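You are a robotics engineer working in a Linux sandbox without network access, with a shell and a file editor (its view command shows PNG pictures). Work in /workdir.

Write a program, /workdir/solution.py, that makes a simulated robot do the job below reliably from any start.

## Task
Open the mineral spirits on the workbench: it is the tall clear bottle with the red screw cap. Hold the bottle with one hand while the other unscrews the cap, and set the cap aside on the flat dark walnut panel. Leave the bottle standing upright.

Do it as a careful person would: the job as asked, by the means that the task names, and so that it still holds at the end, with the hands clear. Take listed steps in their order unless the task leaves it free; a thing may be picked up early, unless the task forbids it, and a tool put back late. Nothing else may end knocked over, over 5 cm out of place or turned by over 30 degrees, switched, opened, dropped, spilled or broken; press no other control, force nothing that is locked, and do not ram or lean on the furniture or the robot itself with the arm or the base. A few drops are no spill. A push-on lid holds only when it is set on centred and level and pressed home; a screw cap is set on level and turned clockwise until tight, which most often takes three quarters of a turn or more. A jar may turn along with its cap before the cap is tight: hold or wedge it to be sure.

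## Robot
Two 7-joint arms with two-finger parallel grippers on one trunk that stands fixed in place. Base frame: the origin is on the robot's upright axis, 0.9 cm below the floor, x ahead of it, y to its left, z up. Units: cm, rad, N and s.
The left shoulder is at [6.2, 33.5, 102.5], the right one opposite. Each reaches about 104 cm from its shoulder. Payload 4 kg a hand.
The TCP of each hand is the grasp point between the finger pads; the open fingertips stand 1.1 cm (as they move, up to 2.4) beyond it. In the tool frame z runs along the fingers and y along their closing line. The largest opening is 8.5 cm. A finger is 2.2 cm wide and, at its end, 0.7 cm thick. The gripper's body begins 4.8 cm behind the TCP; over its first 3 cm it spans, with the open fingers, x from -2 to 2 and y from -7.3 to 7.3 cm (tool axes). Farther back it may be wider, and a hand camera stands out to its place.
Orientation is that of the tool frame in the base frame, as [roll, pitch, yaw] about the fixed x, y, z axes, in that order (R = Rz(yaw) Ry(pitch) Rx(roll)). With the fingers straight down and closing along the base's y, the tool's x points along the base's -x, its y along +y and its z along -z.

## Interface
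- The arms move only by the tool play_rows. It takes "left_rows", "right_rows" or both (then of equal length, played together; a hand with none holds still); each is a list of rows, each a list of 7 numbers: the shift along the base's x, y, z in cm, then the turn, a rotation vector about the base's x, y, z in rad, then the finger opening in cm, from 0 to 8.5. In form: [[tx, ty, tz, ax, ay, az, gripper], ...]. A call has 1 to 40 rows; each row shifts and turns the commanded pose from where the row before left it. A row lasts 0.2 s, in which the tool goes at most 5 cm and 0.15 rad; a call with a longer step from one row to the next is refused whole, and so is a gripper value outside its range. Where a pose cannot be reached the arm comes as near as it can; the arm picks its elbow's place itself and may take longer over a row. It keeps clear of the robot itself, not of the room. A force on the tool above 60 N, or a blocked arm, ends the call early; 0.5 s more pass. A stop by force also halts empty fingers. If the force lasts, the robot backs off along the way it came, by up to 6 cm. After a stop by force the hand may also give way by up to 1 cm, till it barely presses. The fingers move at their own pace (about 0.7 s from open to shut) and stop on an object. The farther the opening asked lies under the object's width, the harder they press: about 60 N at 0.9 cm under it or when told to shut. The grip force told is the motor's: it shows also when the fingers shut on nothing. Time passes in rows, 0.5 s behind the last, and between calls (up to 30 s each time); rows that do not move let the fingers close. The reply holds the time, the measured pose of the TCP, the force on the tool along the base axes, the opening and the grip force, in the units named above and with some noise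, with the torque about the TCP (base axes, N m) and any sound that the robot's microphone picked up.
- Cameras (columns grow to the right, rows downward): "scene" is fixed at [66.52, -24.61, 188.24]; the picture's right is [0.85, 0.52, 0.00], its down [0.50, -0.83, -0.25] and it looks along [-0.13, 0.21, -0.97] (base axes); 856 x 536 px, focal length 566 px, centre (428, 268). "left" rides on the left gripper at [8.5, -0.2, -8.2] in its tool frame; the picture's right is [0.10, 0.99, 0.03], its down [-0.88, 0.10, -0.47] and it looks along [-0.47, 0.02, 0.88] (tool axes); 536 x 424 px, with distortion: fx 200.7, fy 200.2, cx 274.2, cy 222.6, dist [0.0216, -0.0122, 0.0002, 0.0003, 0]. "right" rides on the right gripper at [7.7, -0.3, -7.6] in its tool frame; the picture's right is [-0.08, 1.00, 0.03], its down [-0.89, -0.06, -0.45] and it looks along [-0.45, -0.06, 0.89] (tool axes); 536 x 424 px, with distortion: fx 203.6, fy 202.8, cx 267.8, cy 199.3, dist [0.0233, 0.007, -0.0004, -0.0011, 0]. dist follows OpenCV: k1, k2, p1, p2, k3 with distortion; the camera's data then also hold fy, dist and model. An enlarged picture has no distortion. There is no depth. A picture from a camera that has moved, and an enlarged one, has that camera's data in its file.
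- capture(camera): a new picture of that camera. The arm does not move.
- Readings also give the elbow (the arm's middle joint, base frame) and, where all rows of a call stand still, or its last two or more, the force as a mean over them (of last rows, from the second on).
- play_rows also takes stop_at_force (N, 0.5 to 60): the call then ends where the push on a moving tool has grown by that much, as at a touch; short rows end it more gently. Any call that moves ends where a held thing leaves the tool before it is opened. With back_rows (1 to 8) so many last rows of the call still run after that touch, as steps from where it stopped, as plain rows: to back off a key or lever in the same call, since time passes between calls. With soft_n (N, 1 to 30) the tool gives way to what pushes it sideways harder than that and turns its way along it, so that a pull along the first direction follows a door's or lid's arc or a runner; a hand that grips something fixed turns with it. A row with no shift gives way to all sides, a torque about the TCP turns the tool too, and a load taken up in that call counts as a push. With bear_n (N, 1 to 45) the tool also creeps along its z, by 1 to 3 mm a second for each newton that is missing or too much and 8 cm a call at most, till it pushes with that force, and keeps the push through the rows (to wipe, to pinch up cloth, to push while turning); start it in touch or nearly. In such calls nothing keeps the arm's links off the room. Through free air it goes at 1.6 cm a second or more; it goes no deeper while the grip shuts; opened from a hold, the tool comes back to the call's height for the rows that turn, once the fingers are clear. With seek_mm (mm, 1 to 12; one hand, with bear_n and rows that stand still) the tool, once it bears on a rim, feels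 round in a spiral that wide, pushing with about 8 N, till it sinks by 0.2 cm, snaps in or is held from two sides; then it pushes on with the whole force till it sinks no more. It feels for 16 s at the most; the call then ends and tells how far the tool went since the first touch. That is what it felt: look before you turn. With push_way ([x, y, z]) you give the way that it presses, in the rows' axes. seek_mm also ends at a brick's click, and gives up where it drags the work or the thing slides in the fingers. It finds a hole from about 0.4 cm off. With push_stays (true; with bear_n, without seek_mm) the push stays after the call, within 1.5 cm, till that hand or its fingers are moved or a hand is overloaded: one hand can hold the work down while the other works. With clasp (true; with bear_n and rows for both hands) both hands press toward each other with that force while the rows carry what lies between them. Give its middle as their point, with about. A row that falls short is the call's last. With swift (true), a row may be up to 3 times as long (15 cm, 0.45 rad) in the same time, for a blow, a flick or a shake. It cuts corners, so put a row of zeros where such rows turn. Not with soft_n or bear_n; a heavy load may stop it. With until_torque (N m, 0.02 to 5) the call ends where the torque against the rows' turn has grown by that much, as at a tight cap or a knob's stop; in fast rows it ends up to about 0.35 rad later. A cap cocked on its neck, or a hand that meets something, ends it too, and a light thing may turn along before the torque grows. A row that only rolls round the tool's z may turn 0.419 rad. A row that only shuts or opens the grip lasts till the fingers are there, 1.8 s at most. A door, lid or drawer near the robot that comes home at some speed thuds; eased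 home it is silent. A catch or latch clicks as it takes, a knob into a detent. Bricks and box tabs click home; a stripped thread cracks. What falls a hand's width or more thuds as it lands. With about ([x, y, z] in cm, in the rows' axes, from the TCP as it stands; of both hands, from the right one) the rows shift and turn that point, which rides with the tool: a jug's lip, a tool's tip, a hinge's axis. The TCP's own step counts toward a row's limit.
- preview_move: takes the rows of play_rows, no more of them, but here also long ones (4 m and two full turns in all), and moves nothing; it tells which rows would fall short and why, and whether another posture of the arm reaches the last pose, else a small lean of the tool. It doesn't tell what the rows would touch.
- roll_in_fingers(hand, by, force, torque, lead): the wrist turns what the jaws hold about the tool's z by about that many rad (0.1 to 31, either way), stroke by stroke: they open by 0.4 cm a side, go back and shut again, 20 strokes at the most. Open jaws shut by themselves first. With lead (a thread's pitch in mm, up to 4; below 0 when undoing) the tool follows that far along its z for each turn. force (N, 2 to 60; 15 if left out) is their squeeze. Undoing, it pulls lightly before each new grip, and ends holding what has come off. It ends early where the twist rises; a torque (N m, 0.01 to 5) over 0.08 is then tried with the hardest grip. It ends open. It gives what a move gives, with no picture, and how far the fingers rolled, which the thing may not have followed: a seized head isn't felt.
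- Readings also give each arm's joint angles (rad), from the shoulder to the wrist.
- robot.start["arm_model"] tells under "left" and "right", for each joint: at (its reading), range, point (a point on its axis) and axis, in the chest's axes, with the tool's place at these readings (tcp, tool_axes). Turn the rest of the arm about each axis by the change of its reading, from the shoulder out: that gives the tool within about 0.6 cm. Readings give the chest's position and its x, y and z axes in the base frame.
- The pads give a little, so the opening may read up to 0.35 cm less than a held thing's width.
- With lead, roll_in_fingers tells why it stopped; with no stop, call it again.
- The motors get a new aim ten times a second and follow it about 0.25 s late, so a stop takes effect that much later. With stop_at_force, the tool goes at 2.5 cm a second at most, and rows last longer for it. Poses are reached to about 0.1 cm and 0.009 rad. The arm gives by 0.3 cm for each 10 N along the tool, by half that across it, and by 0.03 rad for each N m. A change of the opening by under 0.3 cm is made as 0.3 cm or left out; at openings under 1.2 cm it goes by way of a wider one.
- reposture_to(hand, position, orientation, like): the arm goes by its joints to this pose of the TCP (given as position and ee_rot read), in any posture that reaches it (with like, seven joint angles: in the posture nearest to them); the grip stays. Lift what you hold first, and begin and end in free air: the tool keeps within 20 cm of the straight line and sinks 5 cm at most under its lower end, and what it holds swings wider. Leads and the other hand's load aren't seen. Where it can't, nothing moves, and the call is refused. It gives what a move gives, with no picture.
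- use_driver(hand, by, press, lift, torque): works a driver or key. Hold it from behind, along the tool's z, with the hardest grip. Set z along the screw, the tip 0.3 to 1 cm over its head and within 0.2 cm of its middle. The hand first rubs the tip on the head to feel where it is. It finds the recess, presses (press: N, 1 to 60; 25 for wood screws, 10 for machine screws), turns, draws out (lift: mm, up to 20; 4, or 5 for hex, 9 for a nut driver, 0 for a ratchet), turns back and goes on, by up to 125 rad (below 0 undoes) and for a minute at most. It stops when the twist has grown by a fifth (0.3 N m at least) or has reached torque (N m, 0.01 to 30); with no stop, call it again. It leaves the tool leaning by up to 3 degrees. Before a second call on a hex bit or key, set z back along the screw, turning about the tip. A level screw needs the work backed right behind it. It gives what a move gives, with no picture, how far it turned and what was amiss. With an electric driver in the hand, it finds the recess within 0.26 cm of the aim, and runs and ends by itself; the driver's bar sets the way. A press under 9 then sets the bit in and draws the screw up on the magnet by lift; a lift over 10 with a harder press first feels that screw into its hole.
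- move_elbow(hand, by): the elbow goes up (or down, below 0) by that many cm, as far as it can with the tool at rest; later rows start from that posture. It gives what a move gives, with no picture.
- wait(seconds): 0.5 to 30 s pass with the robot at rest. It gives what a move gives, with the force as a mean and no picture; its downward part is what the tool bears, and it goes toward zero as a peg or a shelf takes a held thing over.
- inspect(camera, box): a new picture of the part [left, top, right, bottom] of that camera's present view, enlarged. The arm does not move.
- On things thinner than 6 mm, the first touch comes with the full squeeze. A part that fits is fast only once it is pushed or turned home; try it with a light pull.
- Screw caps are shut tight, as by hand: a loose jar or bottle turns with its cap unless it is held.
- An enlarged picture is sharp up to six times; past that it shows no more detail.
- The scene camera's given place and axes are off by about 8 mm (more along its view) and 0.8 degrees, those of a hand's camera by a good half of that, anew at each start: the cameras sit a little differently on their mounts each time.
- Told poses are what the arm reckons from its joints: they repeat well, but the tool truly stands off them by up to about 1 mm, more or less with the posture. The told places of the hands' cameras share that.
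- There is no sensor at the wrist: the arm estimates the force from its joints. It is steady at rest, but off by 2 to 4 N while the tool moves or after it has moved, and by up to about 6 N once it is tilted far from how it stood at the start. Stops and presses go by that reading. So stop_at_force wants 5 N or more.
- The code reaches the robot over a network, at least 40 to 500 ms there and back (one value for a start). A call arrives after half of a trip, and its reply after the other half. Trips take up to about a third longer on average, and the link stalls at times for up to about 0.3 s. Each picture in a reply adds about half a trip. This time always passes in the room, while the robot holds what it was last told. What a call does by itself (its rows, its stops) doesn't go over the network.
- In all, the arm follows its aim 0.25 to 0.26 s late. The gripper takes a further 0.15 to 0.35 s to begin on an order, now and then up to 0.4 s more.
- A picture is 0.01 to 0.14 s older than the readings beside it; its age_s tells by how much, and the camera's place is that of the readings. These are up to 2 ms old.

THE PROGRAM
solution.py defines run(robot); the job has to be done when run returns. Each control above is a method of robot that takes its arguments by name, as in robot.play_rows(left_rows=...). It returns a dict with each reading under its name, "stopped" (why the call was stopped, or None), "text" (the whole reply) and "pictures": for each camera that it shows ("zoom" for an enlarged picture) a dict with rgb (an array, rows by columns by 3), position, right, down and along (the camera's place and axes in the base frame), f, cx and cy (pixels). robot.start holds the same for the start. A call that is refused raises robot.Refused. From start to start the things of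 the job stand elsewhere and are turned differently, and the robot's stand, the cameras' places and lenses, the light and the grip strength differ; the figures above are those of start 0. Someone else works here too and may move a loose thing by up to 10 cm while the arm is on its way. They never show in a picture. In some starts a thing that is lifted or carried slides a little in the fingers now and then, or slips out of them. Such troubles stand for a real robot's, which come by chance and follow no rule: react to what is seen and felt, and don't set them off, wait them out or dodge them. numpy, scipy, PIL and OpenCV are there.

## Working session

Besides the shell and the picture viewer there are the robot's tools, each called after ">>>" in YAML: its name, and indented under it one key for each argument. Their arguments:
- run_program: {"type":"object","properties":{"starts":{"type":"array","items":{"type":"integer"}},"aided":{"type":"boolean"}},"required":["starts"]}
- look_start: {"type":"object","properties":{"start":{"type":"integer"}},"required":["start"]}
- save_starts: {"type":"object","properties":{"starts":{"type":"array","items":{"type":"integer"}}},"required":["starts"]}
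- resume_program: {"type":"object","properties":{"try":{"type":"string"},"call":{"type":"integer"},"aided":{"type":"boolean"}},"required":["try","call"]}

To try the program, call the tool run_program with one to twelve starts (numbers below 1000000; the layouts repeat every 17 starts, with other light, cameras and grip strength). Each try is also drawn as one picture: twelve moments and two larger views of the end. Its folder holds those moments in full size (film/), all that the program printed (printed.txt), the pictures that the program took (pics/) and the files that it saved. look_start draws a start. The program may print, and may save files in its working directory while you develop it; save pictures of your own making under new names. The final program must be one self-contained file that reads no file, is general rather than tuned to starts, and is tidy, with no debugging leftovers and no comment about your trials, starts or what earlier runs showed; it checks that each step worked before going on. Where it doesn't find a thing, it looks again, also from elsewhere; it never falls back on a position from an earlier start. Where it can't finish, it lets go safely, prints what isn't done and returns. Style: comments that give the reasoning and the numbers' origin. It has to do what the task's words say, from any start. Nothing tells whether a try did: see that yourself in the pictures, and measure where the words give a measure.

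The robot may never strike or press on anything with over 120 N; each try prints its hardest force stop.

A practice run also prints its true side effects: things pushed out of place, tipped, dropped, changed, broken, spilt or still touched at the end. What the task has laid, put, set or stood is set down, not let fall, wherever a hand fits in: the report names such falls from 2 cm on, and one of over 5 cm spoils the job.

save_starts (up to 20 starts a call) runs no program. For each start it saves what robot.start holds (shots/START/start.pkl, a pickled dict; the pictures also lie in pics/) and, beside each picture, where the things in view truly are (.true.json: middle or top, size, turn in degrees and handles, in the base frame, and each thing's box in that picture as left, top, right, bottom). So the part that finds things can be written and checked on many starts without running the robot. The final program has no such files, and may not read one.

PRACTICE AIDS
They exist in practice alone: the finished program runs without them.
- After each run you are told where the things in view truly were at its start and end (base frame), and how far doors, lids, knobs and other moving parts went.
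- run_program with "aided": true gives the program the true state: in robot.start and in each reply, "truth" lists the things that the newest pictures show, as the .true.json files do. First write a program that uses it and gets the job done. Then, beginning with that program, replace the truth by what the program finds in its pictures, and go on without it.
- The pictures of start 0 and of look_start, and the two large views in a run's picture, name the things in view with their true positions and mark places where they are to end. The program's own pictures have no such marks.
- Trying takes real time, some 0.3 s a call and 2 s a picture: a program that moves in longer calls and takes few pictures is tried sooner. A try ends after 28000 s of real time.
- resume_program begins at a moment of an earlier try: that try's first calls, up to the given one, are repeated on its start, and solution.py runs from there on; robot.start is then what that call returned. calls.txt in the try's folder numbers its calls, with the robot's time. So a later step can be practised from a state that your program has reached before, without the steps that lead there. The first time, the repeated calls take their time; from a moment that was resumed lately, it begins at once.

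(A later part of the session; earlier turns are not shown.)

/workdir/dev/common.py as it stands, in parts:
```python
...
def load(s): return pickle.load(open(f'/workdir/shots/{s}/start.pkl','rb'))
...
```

>>> run_program:
  starts: [1862,1880,1898,1916,1934,1952,1970,1988,2006]

```text
start 1862: the program ran to its end; ended at 195 s after 129 calls; force stops 0; side effects: none; picture: runs/080_start1862/film.png
truly, at the start (base frame, cm): mineral spirits middle [64.1, 6.0, 92.8], turned -62.0 degrees; walnut back panel middle [71.3, -17.9, 82.4], turned 79.0 degrees; lid middle [64.1, 6.0, 103.4], turned -8.0 degrees; vice screw bar middle [55.6, 21.7, 85.9], turned to 0.0 degrees (shut 0.0, open 200.0); vice jaw middle [62.5, 20.9, 88.1], slid to 0.0 (shut 0.0, open 7.4)
truly, at the end (base frame, cm): mineral spirits middle [64.3, 6.0, 92.8], turned -63.0 degrees; walnut back panel middle [71.3, -17.9, 82.4], turned 79.0 degrees
truly, parts that move: vice screw bar turns from 0 (shut) to 200 (open) degrees: 0 at the start, 0 to 0 on the way, 0 at the end; vice jaw slides from 0 (shut) to 74 (open) mm: 0 at the start, 0 to 0 on the way, 0 at the end; water spray bottle trigger turns from 0 (shut) to 20 (open) degrees: -0 at the start, -0 to -0 on the way, -0 at the end; left workbench drawer slides from 0 (shut) to 357 (open) mm: 0 at the start, 0 to 0 on the way, 0 at the end
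Done: the bottle is open and its cap lies on the walnut panel.

start 1880: the program ran to its end; ended at 209 s after 127 calls; force stops 0; side effects: none; picture: runs/080_start1880/film.png
truly, at the start (base frame, cm): mineral spirits middle [84.3, 10.6, 93.3], turned -170.0 degrees; walnut back panel middle [71.8, -19.2, 82.8], turned 17.0 degrees; vice screw bar middle [51.1, 27.8, 86.2], turned to 0.0 degrees (shut 0.0, open 200.0); vice jaw middle [58.0, 28.6, 88.5], slid to 0.0 (shut 0.0, open 7.5)
truly, at the end (base frame, cm): mineral spirits middle [84.4, 10.6, 93.3], turned -172.0 degrees; walnut back panel middle [71.8, -19.2, 82.8], turned 17.0 degrees
truly, parts that move: vice screw bar turns from 0 (shut) to 200 (open) degrees: 0 at the start, 0 to 0 on the way, 0 at the end; vice jaw slides from 0 (shut) to 75 (open) mm: 0 at the start, 0 to 0 on the way, 0 at the end; water spray bottle trigger turns from 0 (shut) to 20 (open) degrees: -0 at the start, -0 to -0 on the way, -0 at the end; left workbench drawer slides from 0 (shut) to 361 (open) mm: 0 at the start, 0 to 0 on the way, 0 at the end; right workbench drawer slides from 0 (shut) to 361 (open) mm: 0 at the start, 0 to 0 on the way, 0 at the end
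Done: the bottle is open and its cap lies on the walnut panel.

start 1898: the program ran to its end; ended at 192 s after 151 calls; force stops 0; side effects: none; picture: runs/080_start1898/film.png
truly, at the start (base frame, cm): mineral spirits middle [96.0, -1.4, 102.0], turned 144.0 degrees; walnut back panel middle [75.4, -5.4, 90.5], turned 8.0 degrees; vice screw bar middle [54.4, 27.4, 94.2], turned to -0.0 degrees (shut 0.0, open 200.0); vice jaw middle [62.0, 27.5, 96.7], slid to -0.0 (shut 0.0, open 8.2)
truly, at the end (base frame, cm): mineral spirits middle [96.0, -1.4, 102.0], turned 146.0 degrees; walnut back panel middle [75.5, -5.5, 90.5], turned 8.0 degrees; vice jaw middle [62.0, 27.5, 96.7], slid to -0.0 (shut 0.0, open 8.2); vice screw bar middle [54.4, 27.4, 94.2], turned to -0.0 degrees (shut 0.0, open 200.0)
truly, parts that move: vice screw bar turns from 0 (shut) to 200 (open) degrees: -0 at the start, -0 to -0 on the way, -0 at the end; vice jaw slides from 0 (shut) to 82 (open) mm: -0 at the start, -0 to -0 on the way, -0 at the end; water spray bottle trigger turns from 0 (shut) to 20 (open) degrees: -0 at the start, -0 to -0 on the way, -0 at the end; left workbench drawer slides from 0 (shut) to 395 (open) mm: 0 at the start, 0 to 0 on the way, 0 at the end
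Done: the bottle is open and its cap lies on the walnut panel.

start 1916: the program ran to its end; ended at 195 s after 126 calls; force stops 0; side effects: none; picture: runs/080_start1916/film.png
truly, at the start (base frame, cm): mineral spirits middle [69.0, -2.3, 103.0], turned 98.0 degrees; walnut back panel middle [76.3, -25.1, 91.5], turned -45.0 degrees; vice screw bar middle [51.0, 28.9, 95.3], turned to -0.0 degrees (shut 0.0, open 200.0); lid middle [69.0, -2.3, 114.7], turned 98.0 degrees; vice jaw middle [58.7, 29.2, 97.7], slid to -0.0 (shut 0.0, open 8.2)
truly, at the end (base frame, cm): mineral spirits middle [69.0, -2.2, 103.0], turned 94.0 degrees; walnut back panel middle [76.3, -25.1, 91.5], turned -45.0 degrees; vice jaw middle [58.7, 29.2, 97.7], slid to -0.0 (shut 0.0, open 8.2); vice screw bar middle [51.0, 28.9, 95.3], turned to -0.0 degrees (shut 0.0, open 200.0)
truly, parts that move: vice screw bar turns from 0 (shut) to 200 (open) degrees: -0 at the start, -0 to -0 on the way, -0 at the end; vice jaw slides from 0 (shut) to 82 (open) mm: -0 at the start, -0 to -0 on the way, -0 at the end; water spray bottle trigger turns from 0 (shut) to 20 (open) degrees: -0 at the start, -0 to -0 on the way, -0 at the end; left workbench drawer slides from 0 (shut) to 394 (open) mm: 0 at the start, 0 to 0 on the way, 0 at the end
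Done: the bottle is open and its cap lies on the walnut panel.

start 1934: the program ran to its end; ended at 218 s after 127 calls; force stops 0; side effects: none; picture: runs/080_start1934/film.png
truly, at the start (base frame, cm): mineral spirits middle [64.8, -0.9, 96.3], turned -177.0 degrees; walnut back panel middle [74.6, -21.7, 85.6], turned 103.0 degrees; lid middle [64.8, -0.9, 107.2], turned -177.0 degrees; vice screw bar middle [46.3, 20.7, 89.1], turned to 0.0 degrees (shut 0.0, open 200.0); vice jaw middle [53.4, 21.0, 91.4], slid to 0.0 (shut 0.0, open 7.6)
truly, at the end (base frame, cm): mineral spirits middle [64.7, -0.9, 96.3], turned -174.0 degrees; walnut back panel middle [74.6, -21.7, 85.6], turned 103.0 degrees; vice jaw middle [53.4, 21.0, 91.4], slid to 0.0 (shut 0.0, open 7.6)
truly, parts that move: vice screw bar turns from 0 (shut) to 200 (open) degrees: 0 at the start, 0 to 0 on the way, 0 at the end; vice jaw slides from 0 (shut) to 76 (open) mm: 0 at the start, 0 to 0 on the way, 0 at the end; water spray bottle trigger turns from 0 (shut) to 20 (open) degrees: -0 at the start, -0 to -0 on the way, -0 at the end; left workbench drawer slides from 0 (shut) to 340 (open) mm: 0 at the start, 0 to 0 on the way, 0 at the end
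Done: the bottle is open and its cap lies on the walnut panel.

start 1952: the program ran to its end; ended at 218 s after 150 calls; force stops 0; side effects: none; picture: runs/080_start1952/film.png
truly, at the start (base frame, cm): mineral spirits middle [71.7, 5.0, 92.7], turned -101.0 degrees; walnut back panel middle [76.9, -16.8, 82.3], turned 89.0 degrees; lid middle [71.7, 5.0, 103.3], turned -101.0 degrees; vice screw bar middle [50.9, 28.7, 85.7], turned to 0.0 degrees (shut 0.0, open 200.0); vice jaw middle [57.8, 29.5, 87.9], slid to 0.0 (shut 0.0, open 7.4)
truly, at the end (base frame, cm): mineral spirits middle [71.7, 5.2, 92.7], turned -103.0 degrees; walnut back panel middle [76.8, -16.8, 82.3], turned 89.0 degrees
truly, parts that move: vice screw bar turns from 0 (shut) to 200 (open) degrees: 0 at the start, 0 to 0 on the way, 0 at the end; vice jaw slides from 0 (shut) to 74 (open) mm: 0 at the start, 0 to 0 on the way, 0 at the end; water spray bottle trigger turns from 0 (shut) to 20 (open) degrees: -0 at the start, -0 to -0 on the way, -0 at the end; left workbench drawer slides from 0 (shut) to 358 (open) mm: 0 at the start, 0 to 0 on the way, 0 at the end; right workbench drawer slides from 0 (shut) to 358 (open) mm: 0 at the start, 0 to 0 on the way, 0 at the end
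The cap is not set down on the panel yet: taking it up again.
Done: the bottle is open and its cap lies on the walnut panel.

start 1970: the program ran to its end; ended at 170 s after 123 calls; force stops 0; side effects: none; picture: runs/080_start1970/film.png
truly, at the start (base frame, cm): mineral spirits middle [71.2, 7.1, 103.3], turned 155.0 degrees; walnut back panel middle [74.5, -22.7, 91.9], turned -112.0 degrees; lid middle [71.2, 7.1, 115.0], turned 155.0 degrees; vice screw bar middle [57.8, 25.0, 95.6], turned to -0.0 degrees (shut 0.0, open 200.0); vice jaw middle [65.4, 24.6, 98.1], slid to -0.0 (shut 0.0, open 8.2)
truly, at the end (base frame, cm): mineral spirits middle [71.1, 7.3, 103.3], turned 158.0 degrees; walnut back panel middle [74.5, -22.7, 91.9], turned -112.0 degrees; vice jaw middle [65.4, 24.6, 98.1], slid to -0.0 (shut 0.0, open 8.2); vice screw bar middle [57.8, 25.0, 95.6], turned to -0.0 degrees (shut 0.0, open 200.0)
truly, parts that move: vice screw bar turns from 0 (shut) to 200 (open) degrees: -0 at the start, -0 to -0 on the way, -0 at the end; vice jaw slides from 0 (shut) to 82 (open) mm: -0 at the start, -0 to -0 on the way, -0 at the end; water spray bottle trigger turns from 0 (shut) to 20 (open) degrees: -0 at the start, -0 to -0 on the way, -0 at the end; left workbench drawer slides from 0 (shut) to 395 (open) mm: 0 at the start, 0 to 0 on the way, 0 at the end
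Done: the bottle is open and its cap lies on the walnut panel.

start 1988: the program ran to its end; ended at 177 s after 125 calls; force stops 0; side effects: none; picture: runs/080_start1988/film.png
truly, at the start (base frame, cm): mineral spirits middle [89.0, 1.3, 104.6], turned 94.0 degrees; walnut back panel middle [75.5, -25.4, 92.9], turned -113.0 degrees; vice screw bar middle [59.5, 23.0, 96.7], turned to -0.0 degrees (shut 0.0, open 200.0); vice jaw middle [67.3, 22.6, 99.2], slid to -0.0 (shut 0.0, open 8.4)
truly, at the end (base frame, cm): mineral spirits middle [89.2, 1.3, 104.6], turned 92.0 degrees; walnut back panel middle [75.5, -25.5, 92.9], turned -113.0 degrees; vice screw bar middle [59.5, 23.0, 96.7], turned to -0.0 degrees (shut 0.0, open 200.0); vice jaw middle [67.3, 22.6, 99.2], slid to -0.0 (shut 0.0, open 8.4)
truly, parts that move: vice screw bar turns from 0 (shut) to 200 (open) degrees: -0 at the start, -0 to -0 on the way, -0 at the end; vice jaw slides from 0 (shut) to 84 (open) mm: -0 at the start, -0 to -0 on the way, -0 at the end; water spray bottle trigger turns from 0 (shut) to 20 (open) degrees: -0 at the start, -0 to -0 on the way, -0 at the end; left workbench drawer slides from 0 (shut) to 404 (open) mm: 0 at the start, 0 to 0 on the way, 0 at the end
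Done: the bottle is open and its cap lies on the walnut panel.

start 2006: the program ran to its end; ended at 211 s after 127 calls; force stops 0; side effects: none; picture: runs/080_start2006/film.png
truly, at the start (base frame, cm): mineral spirits middle [64.7, 6.3, 94.5], turned -117.0 degrees; walnut back panel middle [75.7, -23.6, 84.1], turned -14.0 degrees; lid middle [64.7, 6.3, 105.3], turned -33.0 degrees; vice screw bar middle [50.5, 25.6, 87.5], turned to 0.0 degrees (shut 0.0, open 200.0); vice jaw middle [57.5, 26.2, 89.8], slid to 0.0 (shut 0.0, open 7.5)
truly, at the end (base frame, cm): mineral spirits middle [64.7, 6.3, 94.5], turned -116.0 degrees; walnut back panel middle [75.7, -23.6, 84.1], turned -14.0 degrees
truly, parts that move: vice screw bar turns from 0 (shut) to 200 (open) degrees: 0 at the start, 0 to 0 on the way, 0 at the end; vice jaw slides from 0 (shut) to 75 (open) mm: 0 at the start, 0 to 0 on the way, 0 at the end; water spray bottle trigger turns from 0 (shut) to 20 (open) degrees: -0 at the start, -0 to -0 on the way, -0 at the end; left workbench drawer slides from 0 (shut) to 360 (open) mm: 0 at the start, 0 to 0 on the way, 0 at the end
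Done: the bottle is open and its cap lies on the walnut panel.
```

```bash
cd /workdir && ls runs | tail -15 && cmp solution.py old/final_v6.py && wc -l solution.py && ls runs/080_start1952 runs/080_start1952/film runs/080_start1952/pics && cat runs/080_start1952/printed.txt
```

```text
074_start1700
075_start1700
076_start1700
077_start1700
078_start1844
079_start1718
080_start1862
080_start1880
080_start1898
080_start1916
080_start1934
080_start1952
080_start1970
080_start1988
080_start2006
1057 solution.py
runs/080_start1952:
calls.txt
film
film.png
pics
printed.txt
solution.py

runs/080_start1952/film:
00_0s.png
01_19s.png
02_36s.png
03_56s.png
04_72s.png
05_90s.png
06_107s.png
07_127s.png
08_154s.png
09_168s.png
10_198s.png
11_218s.png

runs/080_start1952/pics:
000_left.json
000_left.png
000_right.json
000_right.png
000_scene.json
000_scene.png
007_left.json
007_left.png
008_right.json
008_right.png
009_scene.json
009_scene.png
011_left.json
011_left.png
012_right.json
012_right.png
013_scene.json
013_scene.png
015_zoom.json
015_zoom.png
018_zoom.json
018_zoom.png
020_zoom.json
020_zoom.png
023_zoom.json
023_zoom.png
025_zoom.json
025_zoom.png
028_zoom.json
028_zoom.png
030_zoom.json
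030_zoom.png
032_zoom.json
032_zoom.png
035_zoom.json
035_zoom.png
037_zoom.json
037_zoom.png
058_zoom.json
058_zoom.png
062_right.json
062_right.png
065_right.json
065_right.png
067_right.json
067_right.png
069_right.json
069_right.png
074_right.json
074_right.png
076_right.json
076_right.png
079_right.json
079_right.png
081_right.json
081_right.png
086_right.json
086_right.png
088_right.json
088_right.png
091_right.json
091_right.png
093_right.json
093_right.png
098_right.json
098_right.png
100_right.json
100_right.png
102_right.json
102_right.png
105_right.json
105_right.png
110_right.json
110_right.png
112_right.json
112_right.png
114_right.json
114_right.png
116_right.json
116_right.png
121_right.json
121_right.png
123_right.json
123_right.png
125_right.json
125_right.png
126_right.json
126_right.png
129_right.json
129_right.png
136_left.json
136_left.png
137_right.json
137_right.png
138_scene.json
138_scene.png
144_left.json
144_left.png
145_right.json
145_right.png
146_scene.json
146_scene.png
149_left.json
149_left.png
150_right.json
150_right.png
151_scene.json
151_scene.png
152_zoom.json
152_zoom.png
153_zoom.json
153_zoom.png
156_right.json
156_right.png
174_left.json
174_left.png
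175_right.json
175_right.png
176_scene.json
176_scene.png
The cap is not set down on the panel yet: taking it up again.
Done: the bottle is open and its cap lies on the walnut panel.
```

>>> run_program:
  starts: [2024,2042,2060,2078,2096,2114,2132,2150]

```text
start 2024: the program ran to its end; ended at 199 s after 137 calls; force stops 0; side effects: none; picture: runs/081_start2024/film.png
truly, at the start (base frame, cm): mineral spirits middle [67.7, -2.1, 106.6], turned 0.0 degrees; walnut back panel middle [70.0, -31.7, 94.7], turned 56.0 degrees; vice screw bar middle [50.6, 28.5, 98.6], turned to 0.0 degrees (shut 0.0, open 200.0); vice jaw middle [58.5, 28.0, 101.2], slid to 0.0 (shut 0.0, open 8.5); lid middle [67.7, -2.1, 118.8], turned 0.0 degrees
truly, at the end (base frame, cm): mineral spirits middle [67.8, -2.2, 106.6], turned 5.0 degrees; walnut back panel middle [70.0, -31.7, 94.7], turned 56.0 degrees; vice jaw middle [58.5, 28.0, 101.2], slid to 0.0 (shut 0.0, open 8.5); vice screw bar middle [50.6, 28.5, 98.6], turned to 0.0 degrees (shut 0.0, open 200.0); lid middle [69.5, -32.2, 96.9], turned -72.0 degrees; water spray bottle trigger middle [86.7, 13.1, 112.9], turned to -0.0 degrees (shut 0.0, open 20.0)
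truly, parts that move: vice screw bar turns from 0 (shut) to 200 (open) degrees: 0 at the start, 0 to 0 on the way, 0 at the end; vice jaw slides from 0 (shut) to 85 (open) mm: 0 at the start, 0 to 0 on the way, 0 at the end; water spray bottle trigger turns from 0 (shut) to 20 (open) degrees: -0 at the start, -0 to -0 on the way, -0 at the end
The bottle turned with its cap: holding it harder.
Done: the bottle is open and its cap lies on the walnut panel.

start 2042: the program ran to its end; ended at 225 s after 150 calls; force stops 0; side effects: none; picture: runs/081_start2042/film.png
truly, at the start (base frame, cm): mineral spirits middle [95.2, 10.5, 105.3], turned -84.0 degrees; walnut back panel middle [74.8, -17.9, 93.4], turned 10.0 degrees; vice screw bar middle [53.1, 31.9, 97.3], turned to 0.0 degrees (shut 0.0, open 200.0); vice jaw middle [61.0, 32.2, 99.9], slid to 0.0 (shut 0.0, open 8.5)
truly, at the end (base frame, cm): mineral spirits middle [95.2, 10.6, 105.3], turned -86.0 degrees; walnut back panel middle [74.8, -17.9, 93.4], turned 10.0 degrees; vice jaw middle [61.0, 32.2, 99.9], slid to 0.0 (shut 0.0, open 8.5); vice screw bar middle [53.1, 31.9, 97.3], turned to 0.0 degrees (shut 0.0, open 200.0)
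truly, parts that move: vice screw bar turns from 0 (shut) to 200 (open) degrees: 0 at the start, 0 to 0 on the way, 0 at the end; vice jaw slides from 0 (shut) to 85 (open) mm: 0 at the start, 0 to 0 on the way, 0 at the end; water spray bottle trigger turns from 0 (shut) to 20 (open) degrees: -0 at the start, -0 to -0 on the way, -0 at the end; left workbench drawer slides from 0 (shut) to 408 (open) mm: 0 at the start, 0 to 0 on the way, 0 at the end
The cap is not set down on the panel yet: taking it up again.
Done: the bottle is open and its cap lies on the walnut panel.

start 2060: the program ran to its end; ended at 222 s after 144 calls; force stops 0; side effects: none; picture: runs/081_start2060/film.png
truly, at the start (base frame, cm): mineral spirits middle [90.2, 5.6, 103.5], turned -86.0 degrees; walnut back panel middle [76.7, -30.2, 92.0], turned -139.0 degrees; vice screw bar middle [53.6, 26.3, 95.8], turned to -0.0 degrees (shut 0.0, open 200.0); vice jaw middle [61.3, 26.8, 98.3], slid to -0.0 (shut 0.0, open 8.2)
truly, at the end (base frame, cm): mineral spirits middle [90.3, 5.5, 103.5], turned -87.0 degrees; walnut back panel middle [76.7, -30.2, 92.0], turned -139.0 degrees; vice jaw middle [61.3, 26.8, 98.3], slid to -0.0 (shut 0.0, open 8.2); vice screw bar middle [53.6, 26.3, 95.8], turned to -0.0 degrees (shut 0.0, open 200.0)
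truly, parts that move: vice screw bar turns from 0 (shut) to 200 (open) degrees: -0 at the start, -0 to -0 on the way, -0 at the end; vice jaw slides from 0 (shut) to 82 (open) mm: -0 at the start, -0 to -0 on the way, -0 at the end; water spray bottle trigger turns from 0 (shut) to 20 (open) degrees: -0 at the start, -0 to -0 on the way, -0 at the end; left workbench drawer slides from 0 (shut) to 395 (open) mm: 0 at the start, 0 to 0 on the way, 0 at the end
The cap is not set down on the panel yet: taking it up again.
Done: the bottle is open and its cap lies on the walnut panel.

start 2078: the program ran to its end; ended at 196 s after 127 calls; force stops 0; side effects: none; picture: runs/081_start2078/film.png
truly, at the start (base frame, cm): mineral spirits middle [61.8, 3.4, 94.6], turned -100.0 degrees; walnut back panel middle [73.3, -15.0, 84.1], turned -61.0 degrees; lid middle [61.8, 3.4, 105.4], turned -100.0 degrees; vice screw bar middle [49.7, 30.3, 87.6], turned to -0.0 degrees (shut 0.0, open 200.0); vice jaw middle [56.8, 30.7, 89.8], slid to -0.0 (shut 0.0, open 7.5)
truly, at the end (base frame, cm): mineral spirits middle [62.0, 3.3, 94.6], turned -100.0 degrees; walnut back panel middle [73.3, -15.0, 84.1], turned -61.0 degrees
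truly, parts that move: vice screw bar turns from 0 (shut) to 200 (open) degrees: -0 at the start, -0 to -0 on the way, -0 at the end; vice jaw slides from 0 (shut) to 75 (open) mm: -0 at the start, -0 to -0 on the way, -0 at the end; water spray bottle trigger turns from 0 (shut) to 20 (open) degrees: -0 at the start, -0 to -0 on the way, -0 at the end
Done: the bottle is open and its cap lies on the walnut panel.

start 2096: the program ran to its end; ended at 186 s after 125 calls; force stops 0; side effects: none; picture: runs/081_start2096/film.png
truly, at the start (base frame, cm): mineral spirits middle [70.7, 14.7, 98.1], turned 59.0 degrees; walnut back panel middle [82.8, -20.3, 87.2], turned 165.0 degrees; vice screw bar middle [52.3, 26.9, 90.8], turned to -0.0 degrees (shut 0.0, open 200.0); vice jaw middle [59.5, 27.6, 93.1], slid to -0.0 (shut 0.0, open 7.8); lid middle [70.7, 14.7, 109.3], turned 132.0 degrees
truly, at the end (base frame, cm): mineral spirits middle [70.6, 14.7, 98.1], turned 61.0 degrees; walnut back panel middle [82.8, -20.3, 87.2], turned 165.0 degrees; vice jaw middle [59.5, 27.6, 93.1], slid to -0.0 (shut 0.0, open 7.8)
truly, parts that move: vice screw bar turns from 0 (shut) to 200 (open) degrees: -0 at the start, -0 to -0 on the way, -0 at the end; vice jaw slides from 0 (shut) to 78 (open) mm: -0 at the start, -0 to -0 on the way, -0 at the end; left workbench drawer slides from 0 (shut) to 376 (open) mm: 0 at the start, 0 to 0 on the way, 0 at the end; water spray bottle trigger turns from 0 (shut) to 20 (open) degrees: -0 at the start, -0 to -0 on the way, -0 at the end
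Done: the bottle is open and its cap lies on the walnut panel.

start 2114: the program ran to its end; ended at 210 s after 125 calls; force stops 0; side effects: none; picture: runs/081_start2114/film.png
truly, at the start (base frame, cm): mineral spirits middle [65.7, -9.0, 93.6], turned 160.0 degrees; walnut back panel middle [71.1, -30.2, 83.1], turned 126.0 degrees; lid middle [65.7, -9.0, 104.4], turned -152.0 degrees; vice screw bar middle [54.6, 21.6, 86.6], turned to 0.0 degrees (shut 0.0, open 200.0); vice jaw middle [61.5, 20.9, 88.8], slid to 0.0 (shut 0.0, open 7.5)
truly, at the end (base frame, cm): mineral spirits middle [65.6, -8.8, 93.6], turned 160.0 degrees; walnut back panel middle [71.1, -30.2, 83.1], turned 126.0 degrees
truly, parts that move: vice screw bar turns from 0 (shut) to 200 (open) degrees: 0 at the start, 0 to 0 on the way, 0 at the end; vice jaw slides from 0 (shut) to 75 (open) mm: 0 at the start, 0 to 0 on the way, 0 at the end; water spray bottle trigger turns from 0 (shut) to 20 (open) degrees: -0 at the start, -0 to -0 on the way, -0 at the end
Done: the bottle is open and its cap lies on the walnut panel.

start 2132: the program ran to its end; ended at 211 s after 137 calls; force stops 0; side effects: none; picture: runs/081_start2132/film.png
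truly, at the start (base frame, cm): mineral spirits middle [88.6, 0.0, 97.4], turned -5.0 degrees; walnut back panel middle [77.2, -30.5, 86.6], turned 34.0 degrees; vice screw bar middle [57.0, 23.7, 90.1], turned to -0.0 degrees (shut 0.0, open 200.0); vice jaw middle [64.3, 23.5, 92.4], slid to -0.0 (shut 0.0, open 7.7)
truly, at the end (base frame, cm): mineral spirits middle [88.6, 0.0, 97.4], turned -4.0 degrees; walnut back panel middle [77.3, -30.5, 86.6], turned 34.0 degrees
truly, parts that move: vice screw bar turns from 0 (shut) to 200 (open) degrees: -0 at the start, -0 to -0 on the way, -0 at the end; vice jaw slides from 0 (shut) to 77 (open) mm: -0 at the start, -0 to -0 on the way, -0 at the end; water spray bottle trigger turns from 0 (shut) to 20 (open) degrees: -0 at the start, -0 to -0 on the way, -0 at the end; left workbench drawer slides from 0 (shut) to 371 (open) mm: 0 at the start, 0 to 0 on the way, 0 at the end
Done: the bottle is open and its cap lies on the walnut panel.

start 2150: the program ran to its end; ended at 198 s after 127 calls; force stops 0; side effects: none; picture: runs/081_start2150/film.png
truly, at the start (base frame, cm): mineral spirits middle [76.0, 7.2, 95.3], turned -170.0 degrees; walnut back panel middle [76.6, -11.9, 84.7], turned 69.0 degrees; vice screw bar middle [55.6, 26.6, 88.2], turned to -0.0 degrees (shut 0.0, open 200.0); vice jaw middle [62.7, 26.8, 90.4], slid to -0.0 (shut 0.0, open 7.6); lid middle [76.0, 7.2, 106.2], turned -102.0 degrees
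truly, at the end (base frame, cm): mineral spirits middle [75.9, 7.3, 95.3], turned -170.0 degrees; walnut back panel middle [76.6, -11.9, 84.7], turned 69.0 degrees
truly, parts that move: vice screw bar turns from 0 (shut) to 200 (open) degrees: -0 at the start, -0 to -0 on the way, -0 at the end; vice jaw slides from 0 (shut) to 76 (open) mm: -0 at the start, -0 to -0 on the way, -0 at the end; water spray bottle trigger turns from 0 (shut) to 20 (open) degrees: -0 at the start, -0 to -0 on the way, -0 at the end; left workbench drawer slides from 0 (shut) to 365 (open) mm: 0 at the start, 0 to 0 on the way, 0 at the end
Done: the bottle is open and its cap lies on the walnut panel.
```

```bash
cd /workdir && cat > /tmp/mont.py <<'E'
import glob,sys
from PIL import Image, ImageDraw
ds=sorted(glob.glob('runs/080_*'))+sorted(glob.glob('runs/081_*'))
for name,part in (('a',ds[:9]),('b',ds[9:])):
    W,H=620,420
    M=Image.new('RGB',(W*3,H*3))
    for i,d in enumerate(part):
        p=sorted(glob.glob(d+'/pics/*_scene.png'))[-1]
        im=Image.open(p).convert('RGB').crop((300,40,780,365)).resize((W,H),Image.LANCZOS)
        ImageDraw.Draw(im).text((5,5),d,fill=(255,255,0))
        M.paste(im,((i%3)*W,(i//3)*H))
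    M.save(f'/tmp/end_{name}.png')
E
python3 /tmp/mont.py; cat solution.py | sed -n 1,60p; for s in 080_start1952 081_start2042 081_start2060; do echo == $s; tail -45 runs/$s/calls.txt | cut -c1-200; done
```

```text
"""Opens the bottle of mineral spirits and sets its cap on the walnut panel.

1. The three cameras together find the red cap, the bench's level, the panel and the clutter.
   Close-ups by the left hand then give the bottle's axis to about a millimetre.
2. The right hand takes the thin bottle round its middle, level and gently.
3. The left hand swings round the cap in strokes, while the right one's camera watches
   that the label stays put, till the cap lifts off freely.
4. The right hand lets go, and the left one sets the cap down on the panel by touch.
   A last look confirms that; a cap that has slipped is taken up and set down anew.

Lengths are in cm, angles in rad and forces in N, all in the base frame.
"""

import contextlib
import itertools
import re

import cv2
import numpy as np
from scipy import ndimage
from scipy.optimize import least_squares
from scipy.spatial import cKDTree
from scipy.spatial.transform import Rotation

UP = np.array([0.0, 0.0, 1.0])
HANDS = ("left", "right")
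SIDE = {"left": 1.0, "right": -1.0}
WIDE = 8.5          # the gripper's largest opening
CAP_RADIUS, CAP_HEIGHT = 1.75, 2.2      # usual for a litre bottle; first guesses only
CELL = 0.5          # of plans of the bench: about two pixels of a hand's camera


class Failed(Exception):
    """A step did not work, and trying it again will not help."""


class NotThere(Failed):
    """A thing is not where it was expected: look again and plan anew."""


# ------------------------------------------------------------------ geometry

def unit(v):
    return v / np.linalg.norm(v, axis=-1, keepdims=True)


def apart(a, b):
    """Distance as seen from above."""
    return np.linalg.norm((a - b)[..., :2], axis=-1)


def turned(rotvec):
    return cv2.Rodrigues(np.asarray(rotvec, float))[0]


def turn_between(start, goal):
    return Rotation.from_matrix(goal @ start.T).as_rotvec()


def heading(azimuth):
== 080_start1952
106 132.0 s capture
107 132.1 s capture
108 136.2 s play_rows
109 136.2 s capture
110 137.4 s play_rows
111 141.4 s play_rows
112 144.9 s play_rows
113 153.6 s reposture_to
114 153.6 s capture
115 153.8 s capture
116 153.9 s capture
117 158.7 s play_rows
118 161.4 s play_rows
119 164.5 s reposture_to
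120 167.2 s reposture_to
121 167.3 s capture
122 167.4 s capture
123 167.5 s capture
124 170.3 s reposture_to
125 173.1 s reposture_to
126 173.2 s capture
127 173.4 s capture
128 173.5 s capture
129 173.9 s inspect
130 174.1 s inspect
131 177.2 s play_rows
132 180.2 s play_rows
133 180.3 s capture
134 181.8 s play_rows
135 185.8 s play_rows
136 187.5 s play_rows
137 188.2 s play_rows
138 190.1 s play_rows
139 191.9 s play_rows
140 198.5 s play_rows
141 204.2 s play_rows
142 205.7 s play_rows
143 206.9 s play_rows
144 208.3 s play_rows
145 211.4 s play_rows
146 214.8 s reposture_to
147 217.6 s reposture_to
148 217.6 s capture
149 217.7 s capture
150 217.8 s capture
== 081_start2042
106 139.6 s play_rows
107 141.5 s play_rows
108 141.6 s capture
109 142.9 s play_rows
110 143.0 s capture
111 143.2 s capture
112 147.3 s play_rows
113 147.4 s capture
114 148.7 s play_rows
115 152.9 s play_rows
116 155.1 s play_rows
117 159.2 s reposture_to
118 159.4 s capture
119 159.6 s capture
120 159.8 s capture
121 166.2 s play_rows
122 168.4 s play_rows
123 171.8 s reposture_to
124 174.6 s reposture_to
125 174.7 s capture
126 174.9 s capture
127 175.1 s capture
128 175.5 s inspect
129 175.7 s inspect
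130 178.7 s reposture_to
131 180.6 s play_rows
132 182.6 s play_rows
133 182.7 s capture
134 184.2 s play_rows
135 190.3 s play_rows
136 191.8 s play_rows
137 192.8 s play_rows
138 194.5 s play_rows
139 196.9 s play_rows
140 203.6 s play_rows
141 210.4 s play_rows
142 211.9 s play_rows
143 213.4 s play_rows
144 215.0 s play_rows
145 217.6 s play_rows
146 221.3 s reposture_to
147 224.1 s reposture_to
148 224.2 s capture
149 224.4 s capture
150 224.6 s capture
== 081_start2060
100 135.6 s capture
101 137.0 s play_rows
102 137.1 s capture
103 138.5 s play_rows
104 138.7 s capture
105 139.0 s capture
106 143.3 s play_rows
107 143.5 s capture
108 144.9 s play_rows
109 149.1 s play_rows
110 151.6 s play_rows
111 157.2 s reposture_to
112 157.4 s capture
113 157.7 s capture
114 158.0 s capture
115 163.4 s play_rows
116 165.8 s play_rows
117 169.1 s reposture_to
118 171.9 s reposture_to
119 172.1 s capture
120 172.4 s capture
121 172.7 s capture
122 173.2 s inspect
123 173.5 s inspect
124 176.5 s reposture_to
125 178.7 s play_rows
126 181.2 s play_rows
127 181.4 s capture
128 183.0 s play_rows
129 187.7 s play_rows
130 189.4 s play_rows
131 190.3 s play_rows
132 192.7 s play_rows
133 194.8 s play_rows
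134 201.5 s play_rows
135 206.7 s play_rows
136 208.4 s play_rows
137 209.9 s play_rows
138 211.2 s play_rows
139 214.2 s play_rows
140 218.0 s reposture_to
141 220.9 s reposture_to
142 221.1 s capture
143 221.4 s capture
144 221.7 s capture
```

View /tmp/end_a.png

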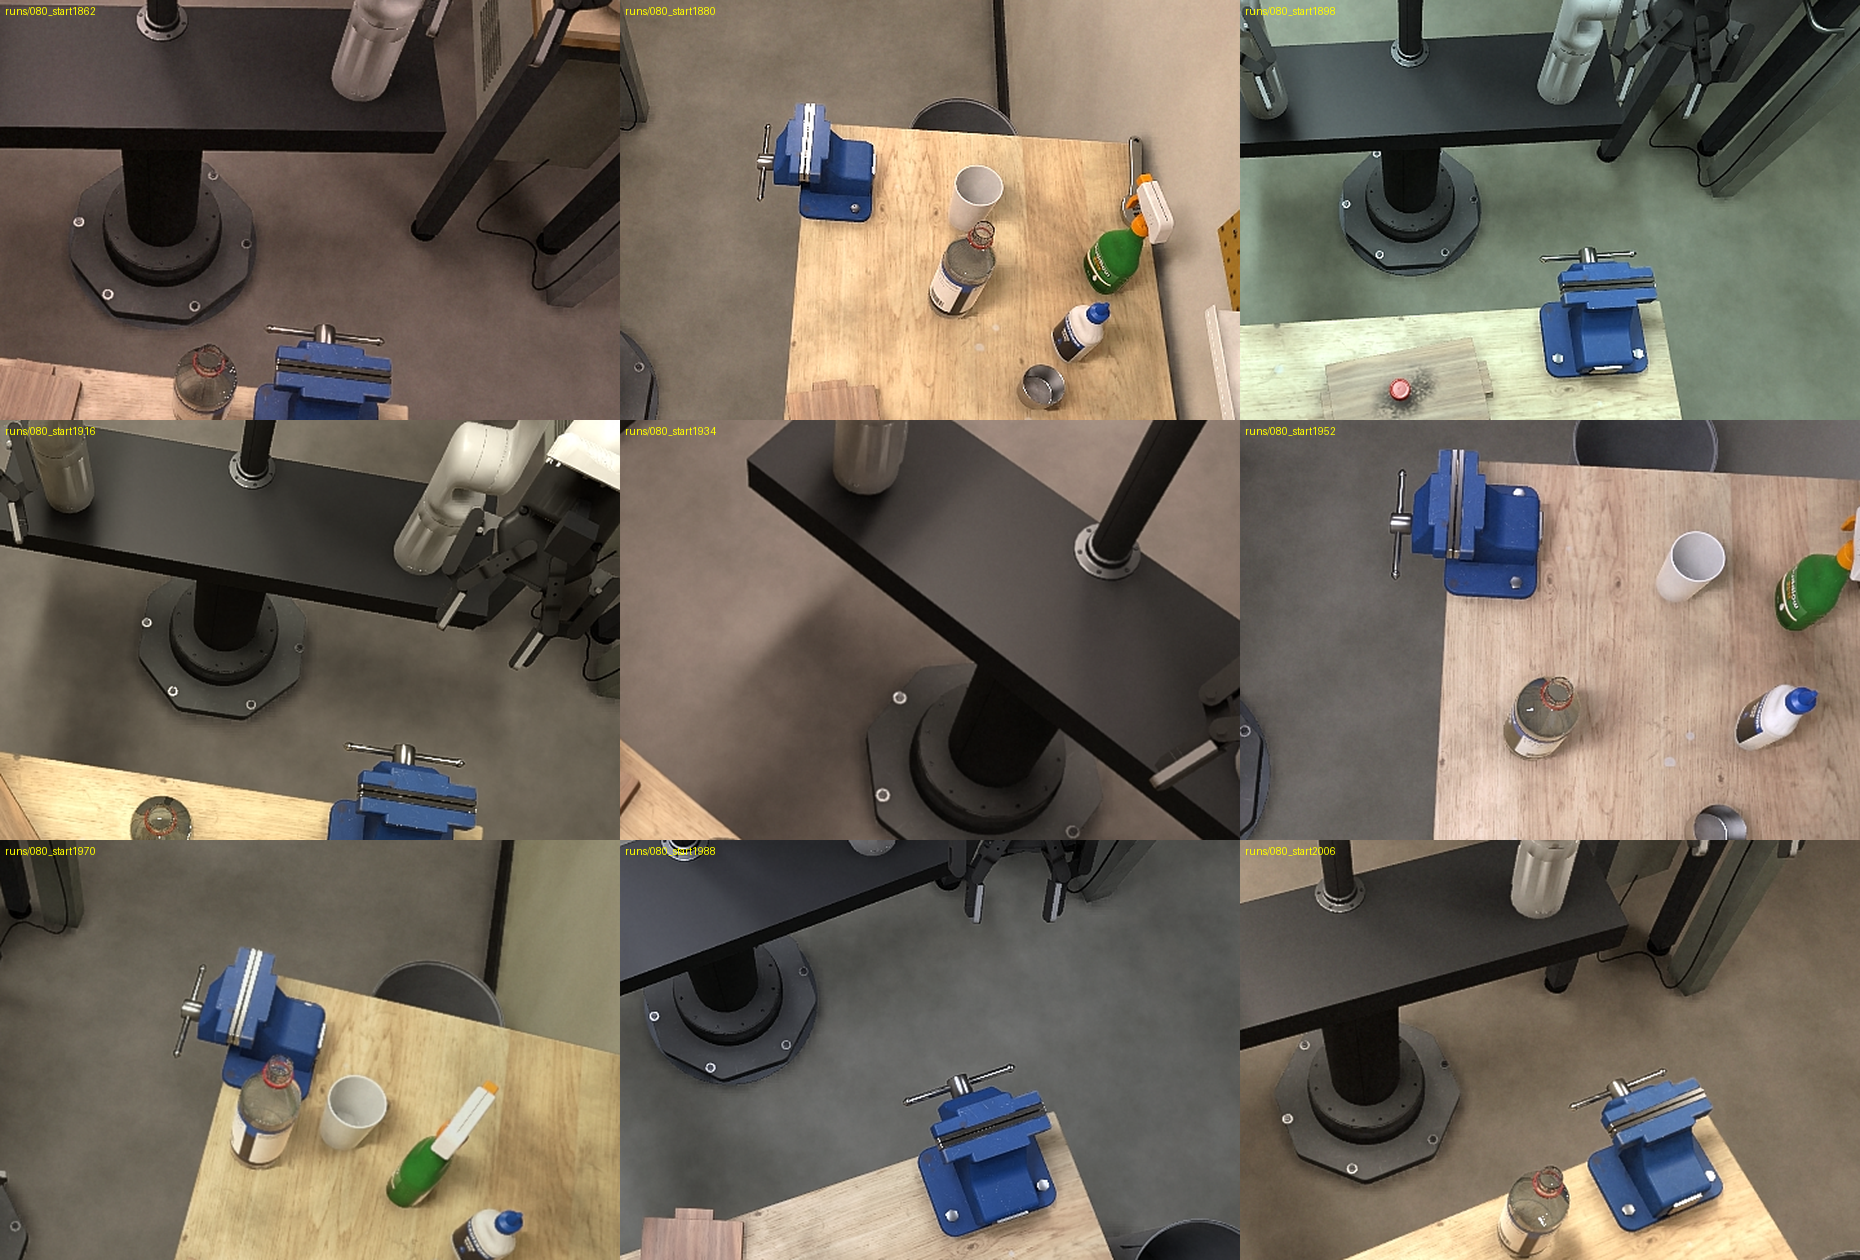

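View /tmp/end_b.png

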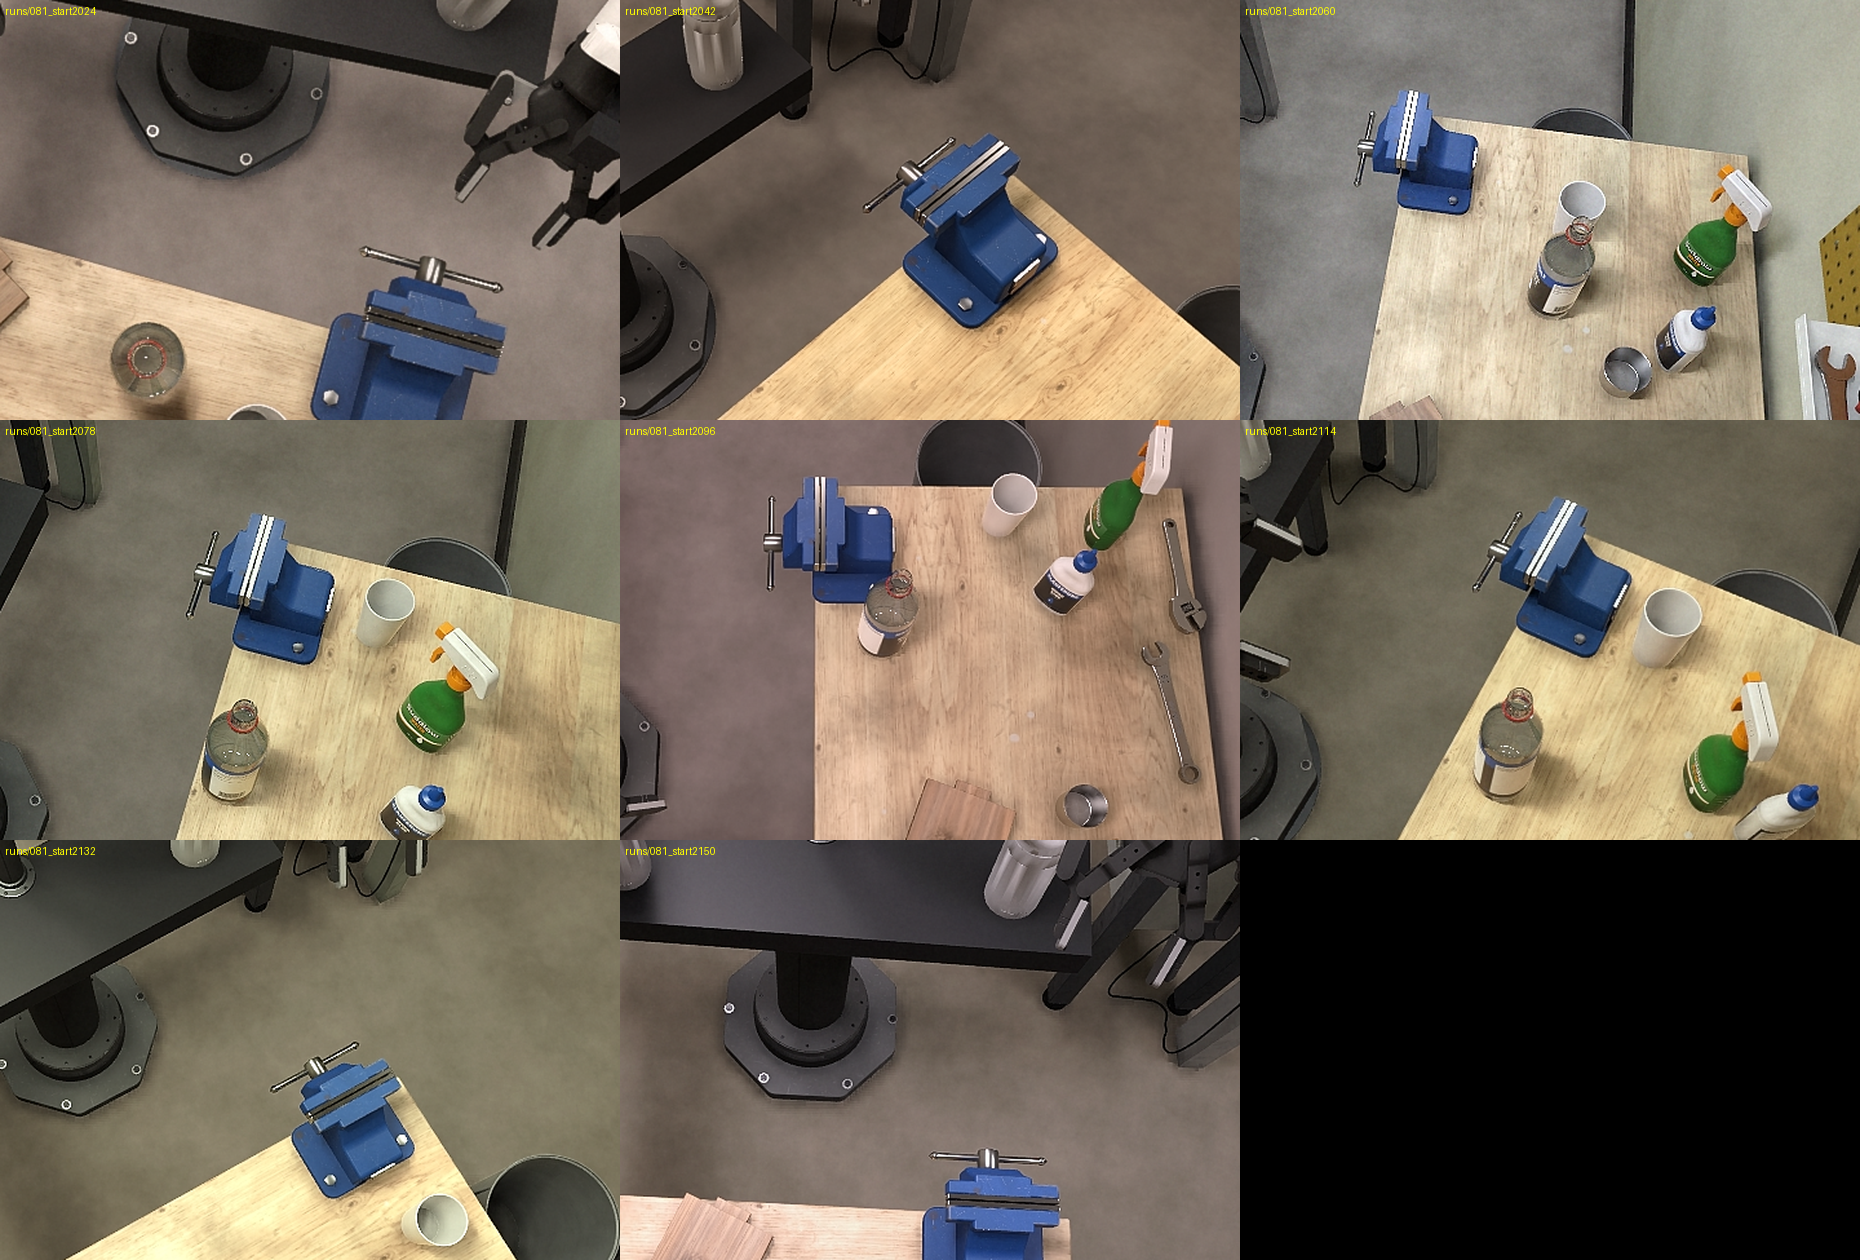

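```bash
cd /workdir && cat runs/081_start2024/pics/000_scene.json | head -40; cat > /tmp/mont.py <<'E'
import glob,sys,json,numpy as np
from PIL import Image, ImageDraw
def mont(part,name):
    W,H=620,460
    M=Image.new('RGB',(W*3,H*((len(part)+2)//3)))
    for i,d in enumerate(part):
        p=sorted(glob.glob(d+'/pics/*_scene.png'))[-1]
        c=json.load(open(d+'/pics/000_scene.json'))
        pts=np.array([[x,y,z] for x in (58,98) for y in (-42,18) for z in (85,112)],float)-c['position']
        u=c['cx']+c['f']*(pts@c['right'])/(pts@c['along']); v=c['cy']+c['f']*(pts@c['down'])/(pts@c['along'])
        cu,cv=(u.min()+u.max())/2,(v.min()+v.max())/2
        w,h=470,349
        l=int(np.clip(cu-w/2,0,856-w)); t=int(np.clip(cv-h/2,0,536-h))
        im=Image.open(p).convert('RGB').crop((l,t,l+w,t+h)).resize((W,H),Image.LANCZOS)
        ImageDraw.Draw(im).text((5,5),d,fill=(255,255,0))
        M.paste(im,((i%3)*W,(i//3)*H))
    M.save(f'/tmp/end_{name}.png')
for r in sys.argv[1:]:
    mont(sorted(glob.glob(f'runs/{r}_*')),r)
E
python3 /tmp/mont.py 080 081
```

```text
{"position": [68.35, -0.77, 210.52], "right": [-0.2014, 0.9795, 0.0], "down": [0.9756, 0.2006, -0.0897], "along": [-0.0879, -0.0181, -0.996], "f": 736.3, "cx": 428.0, "cy": 268.0, "age_s": 0.052}
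```

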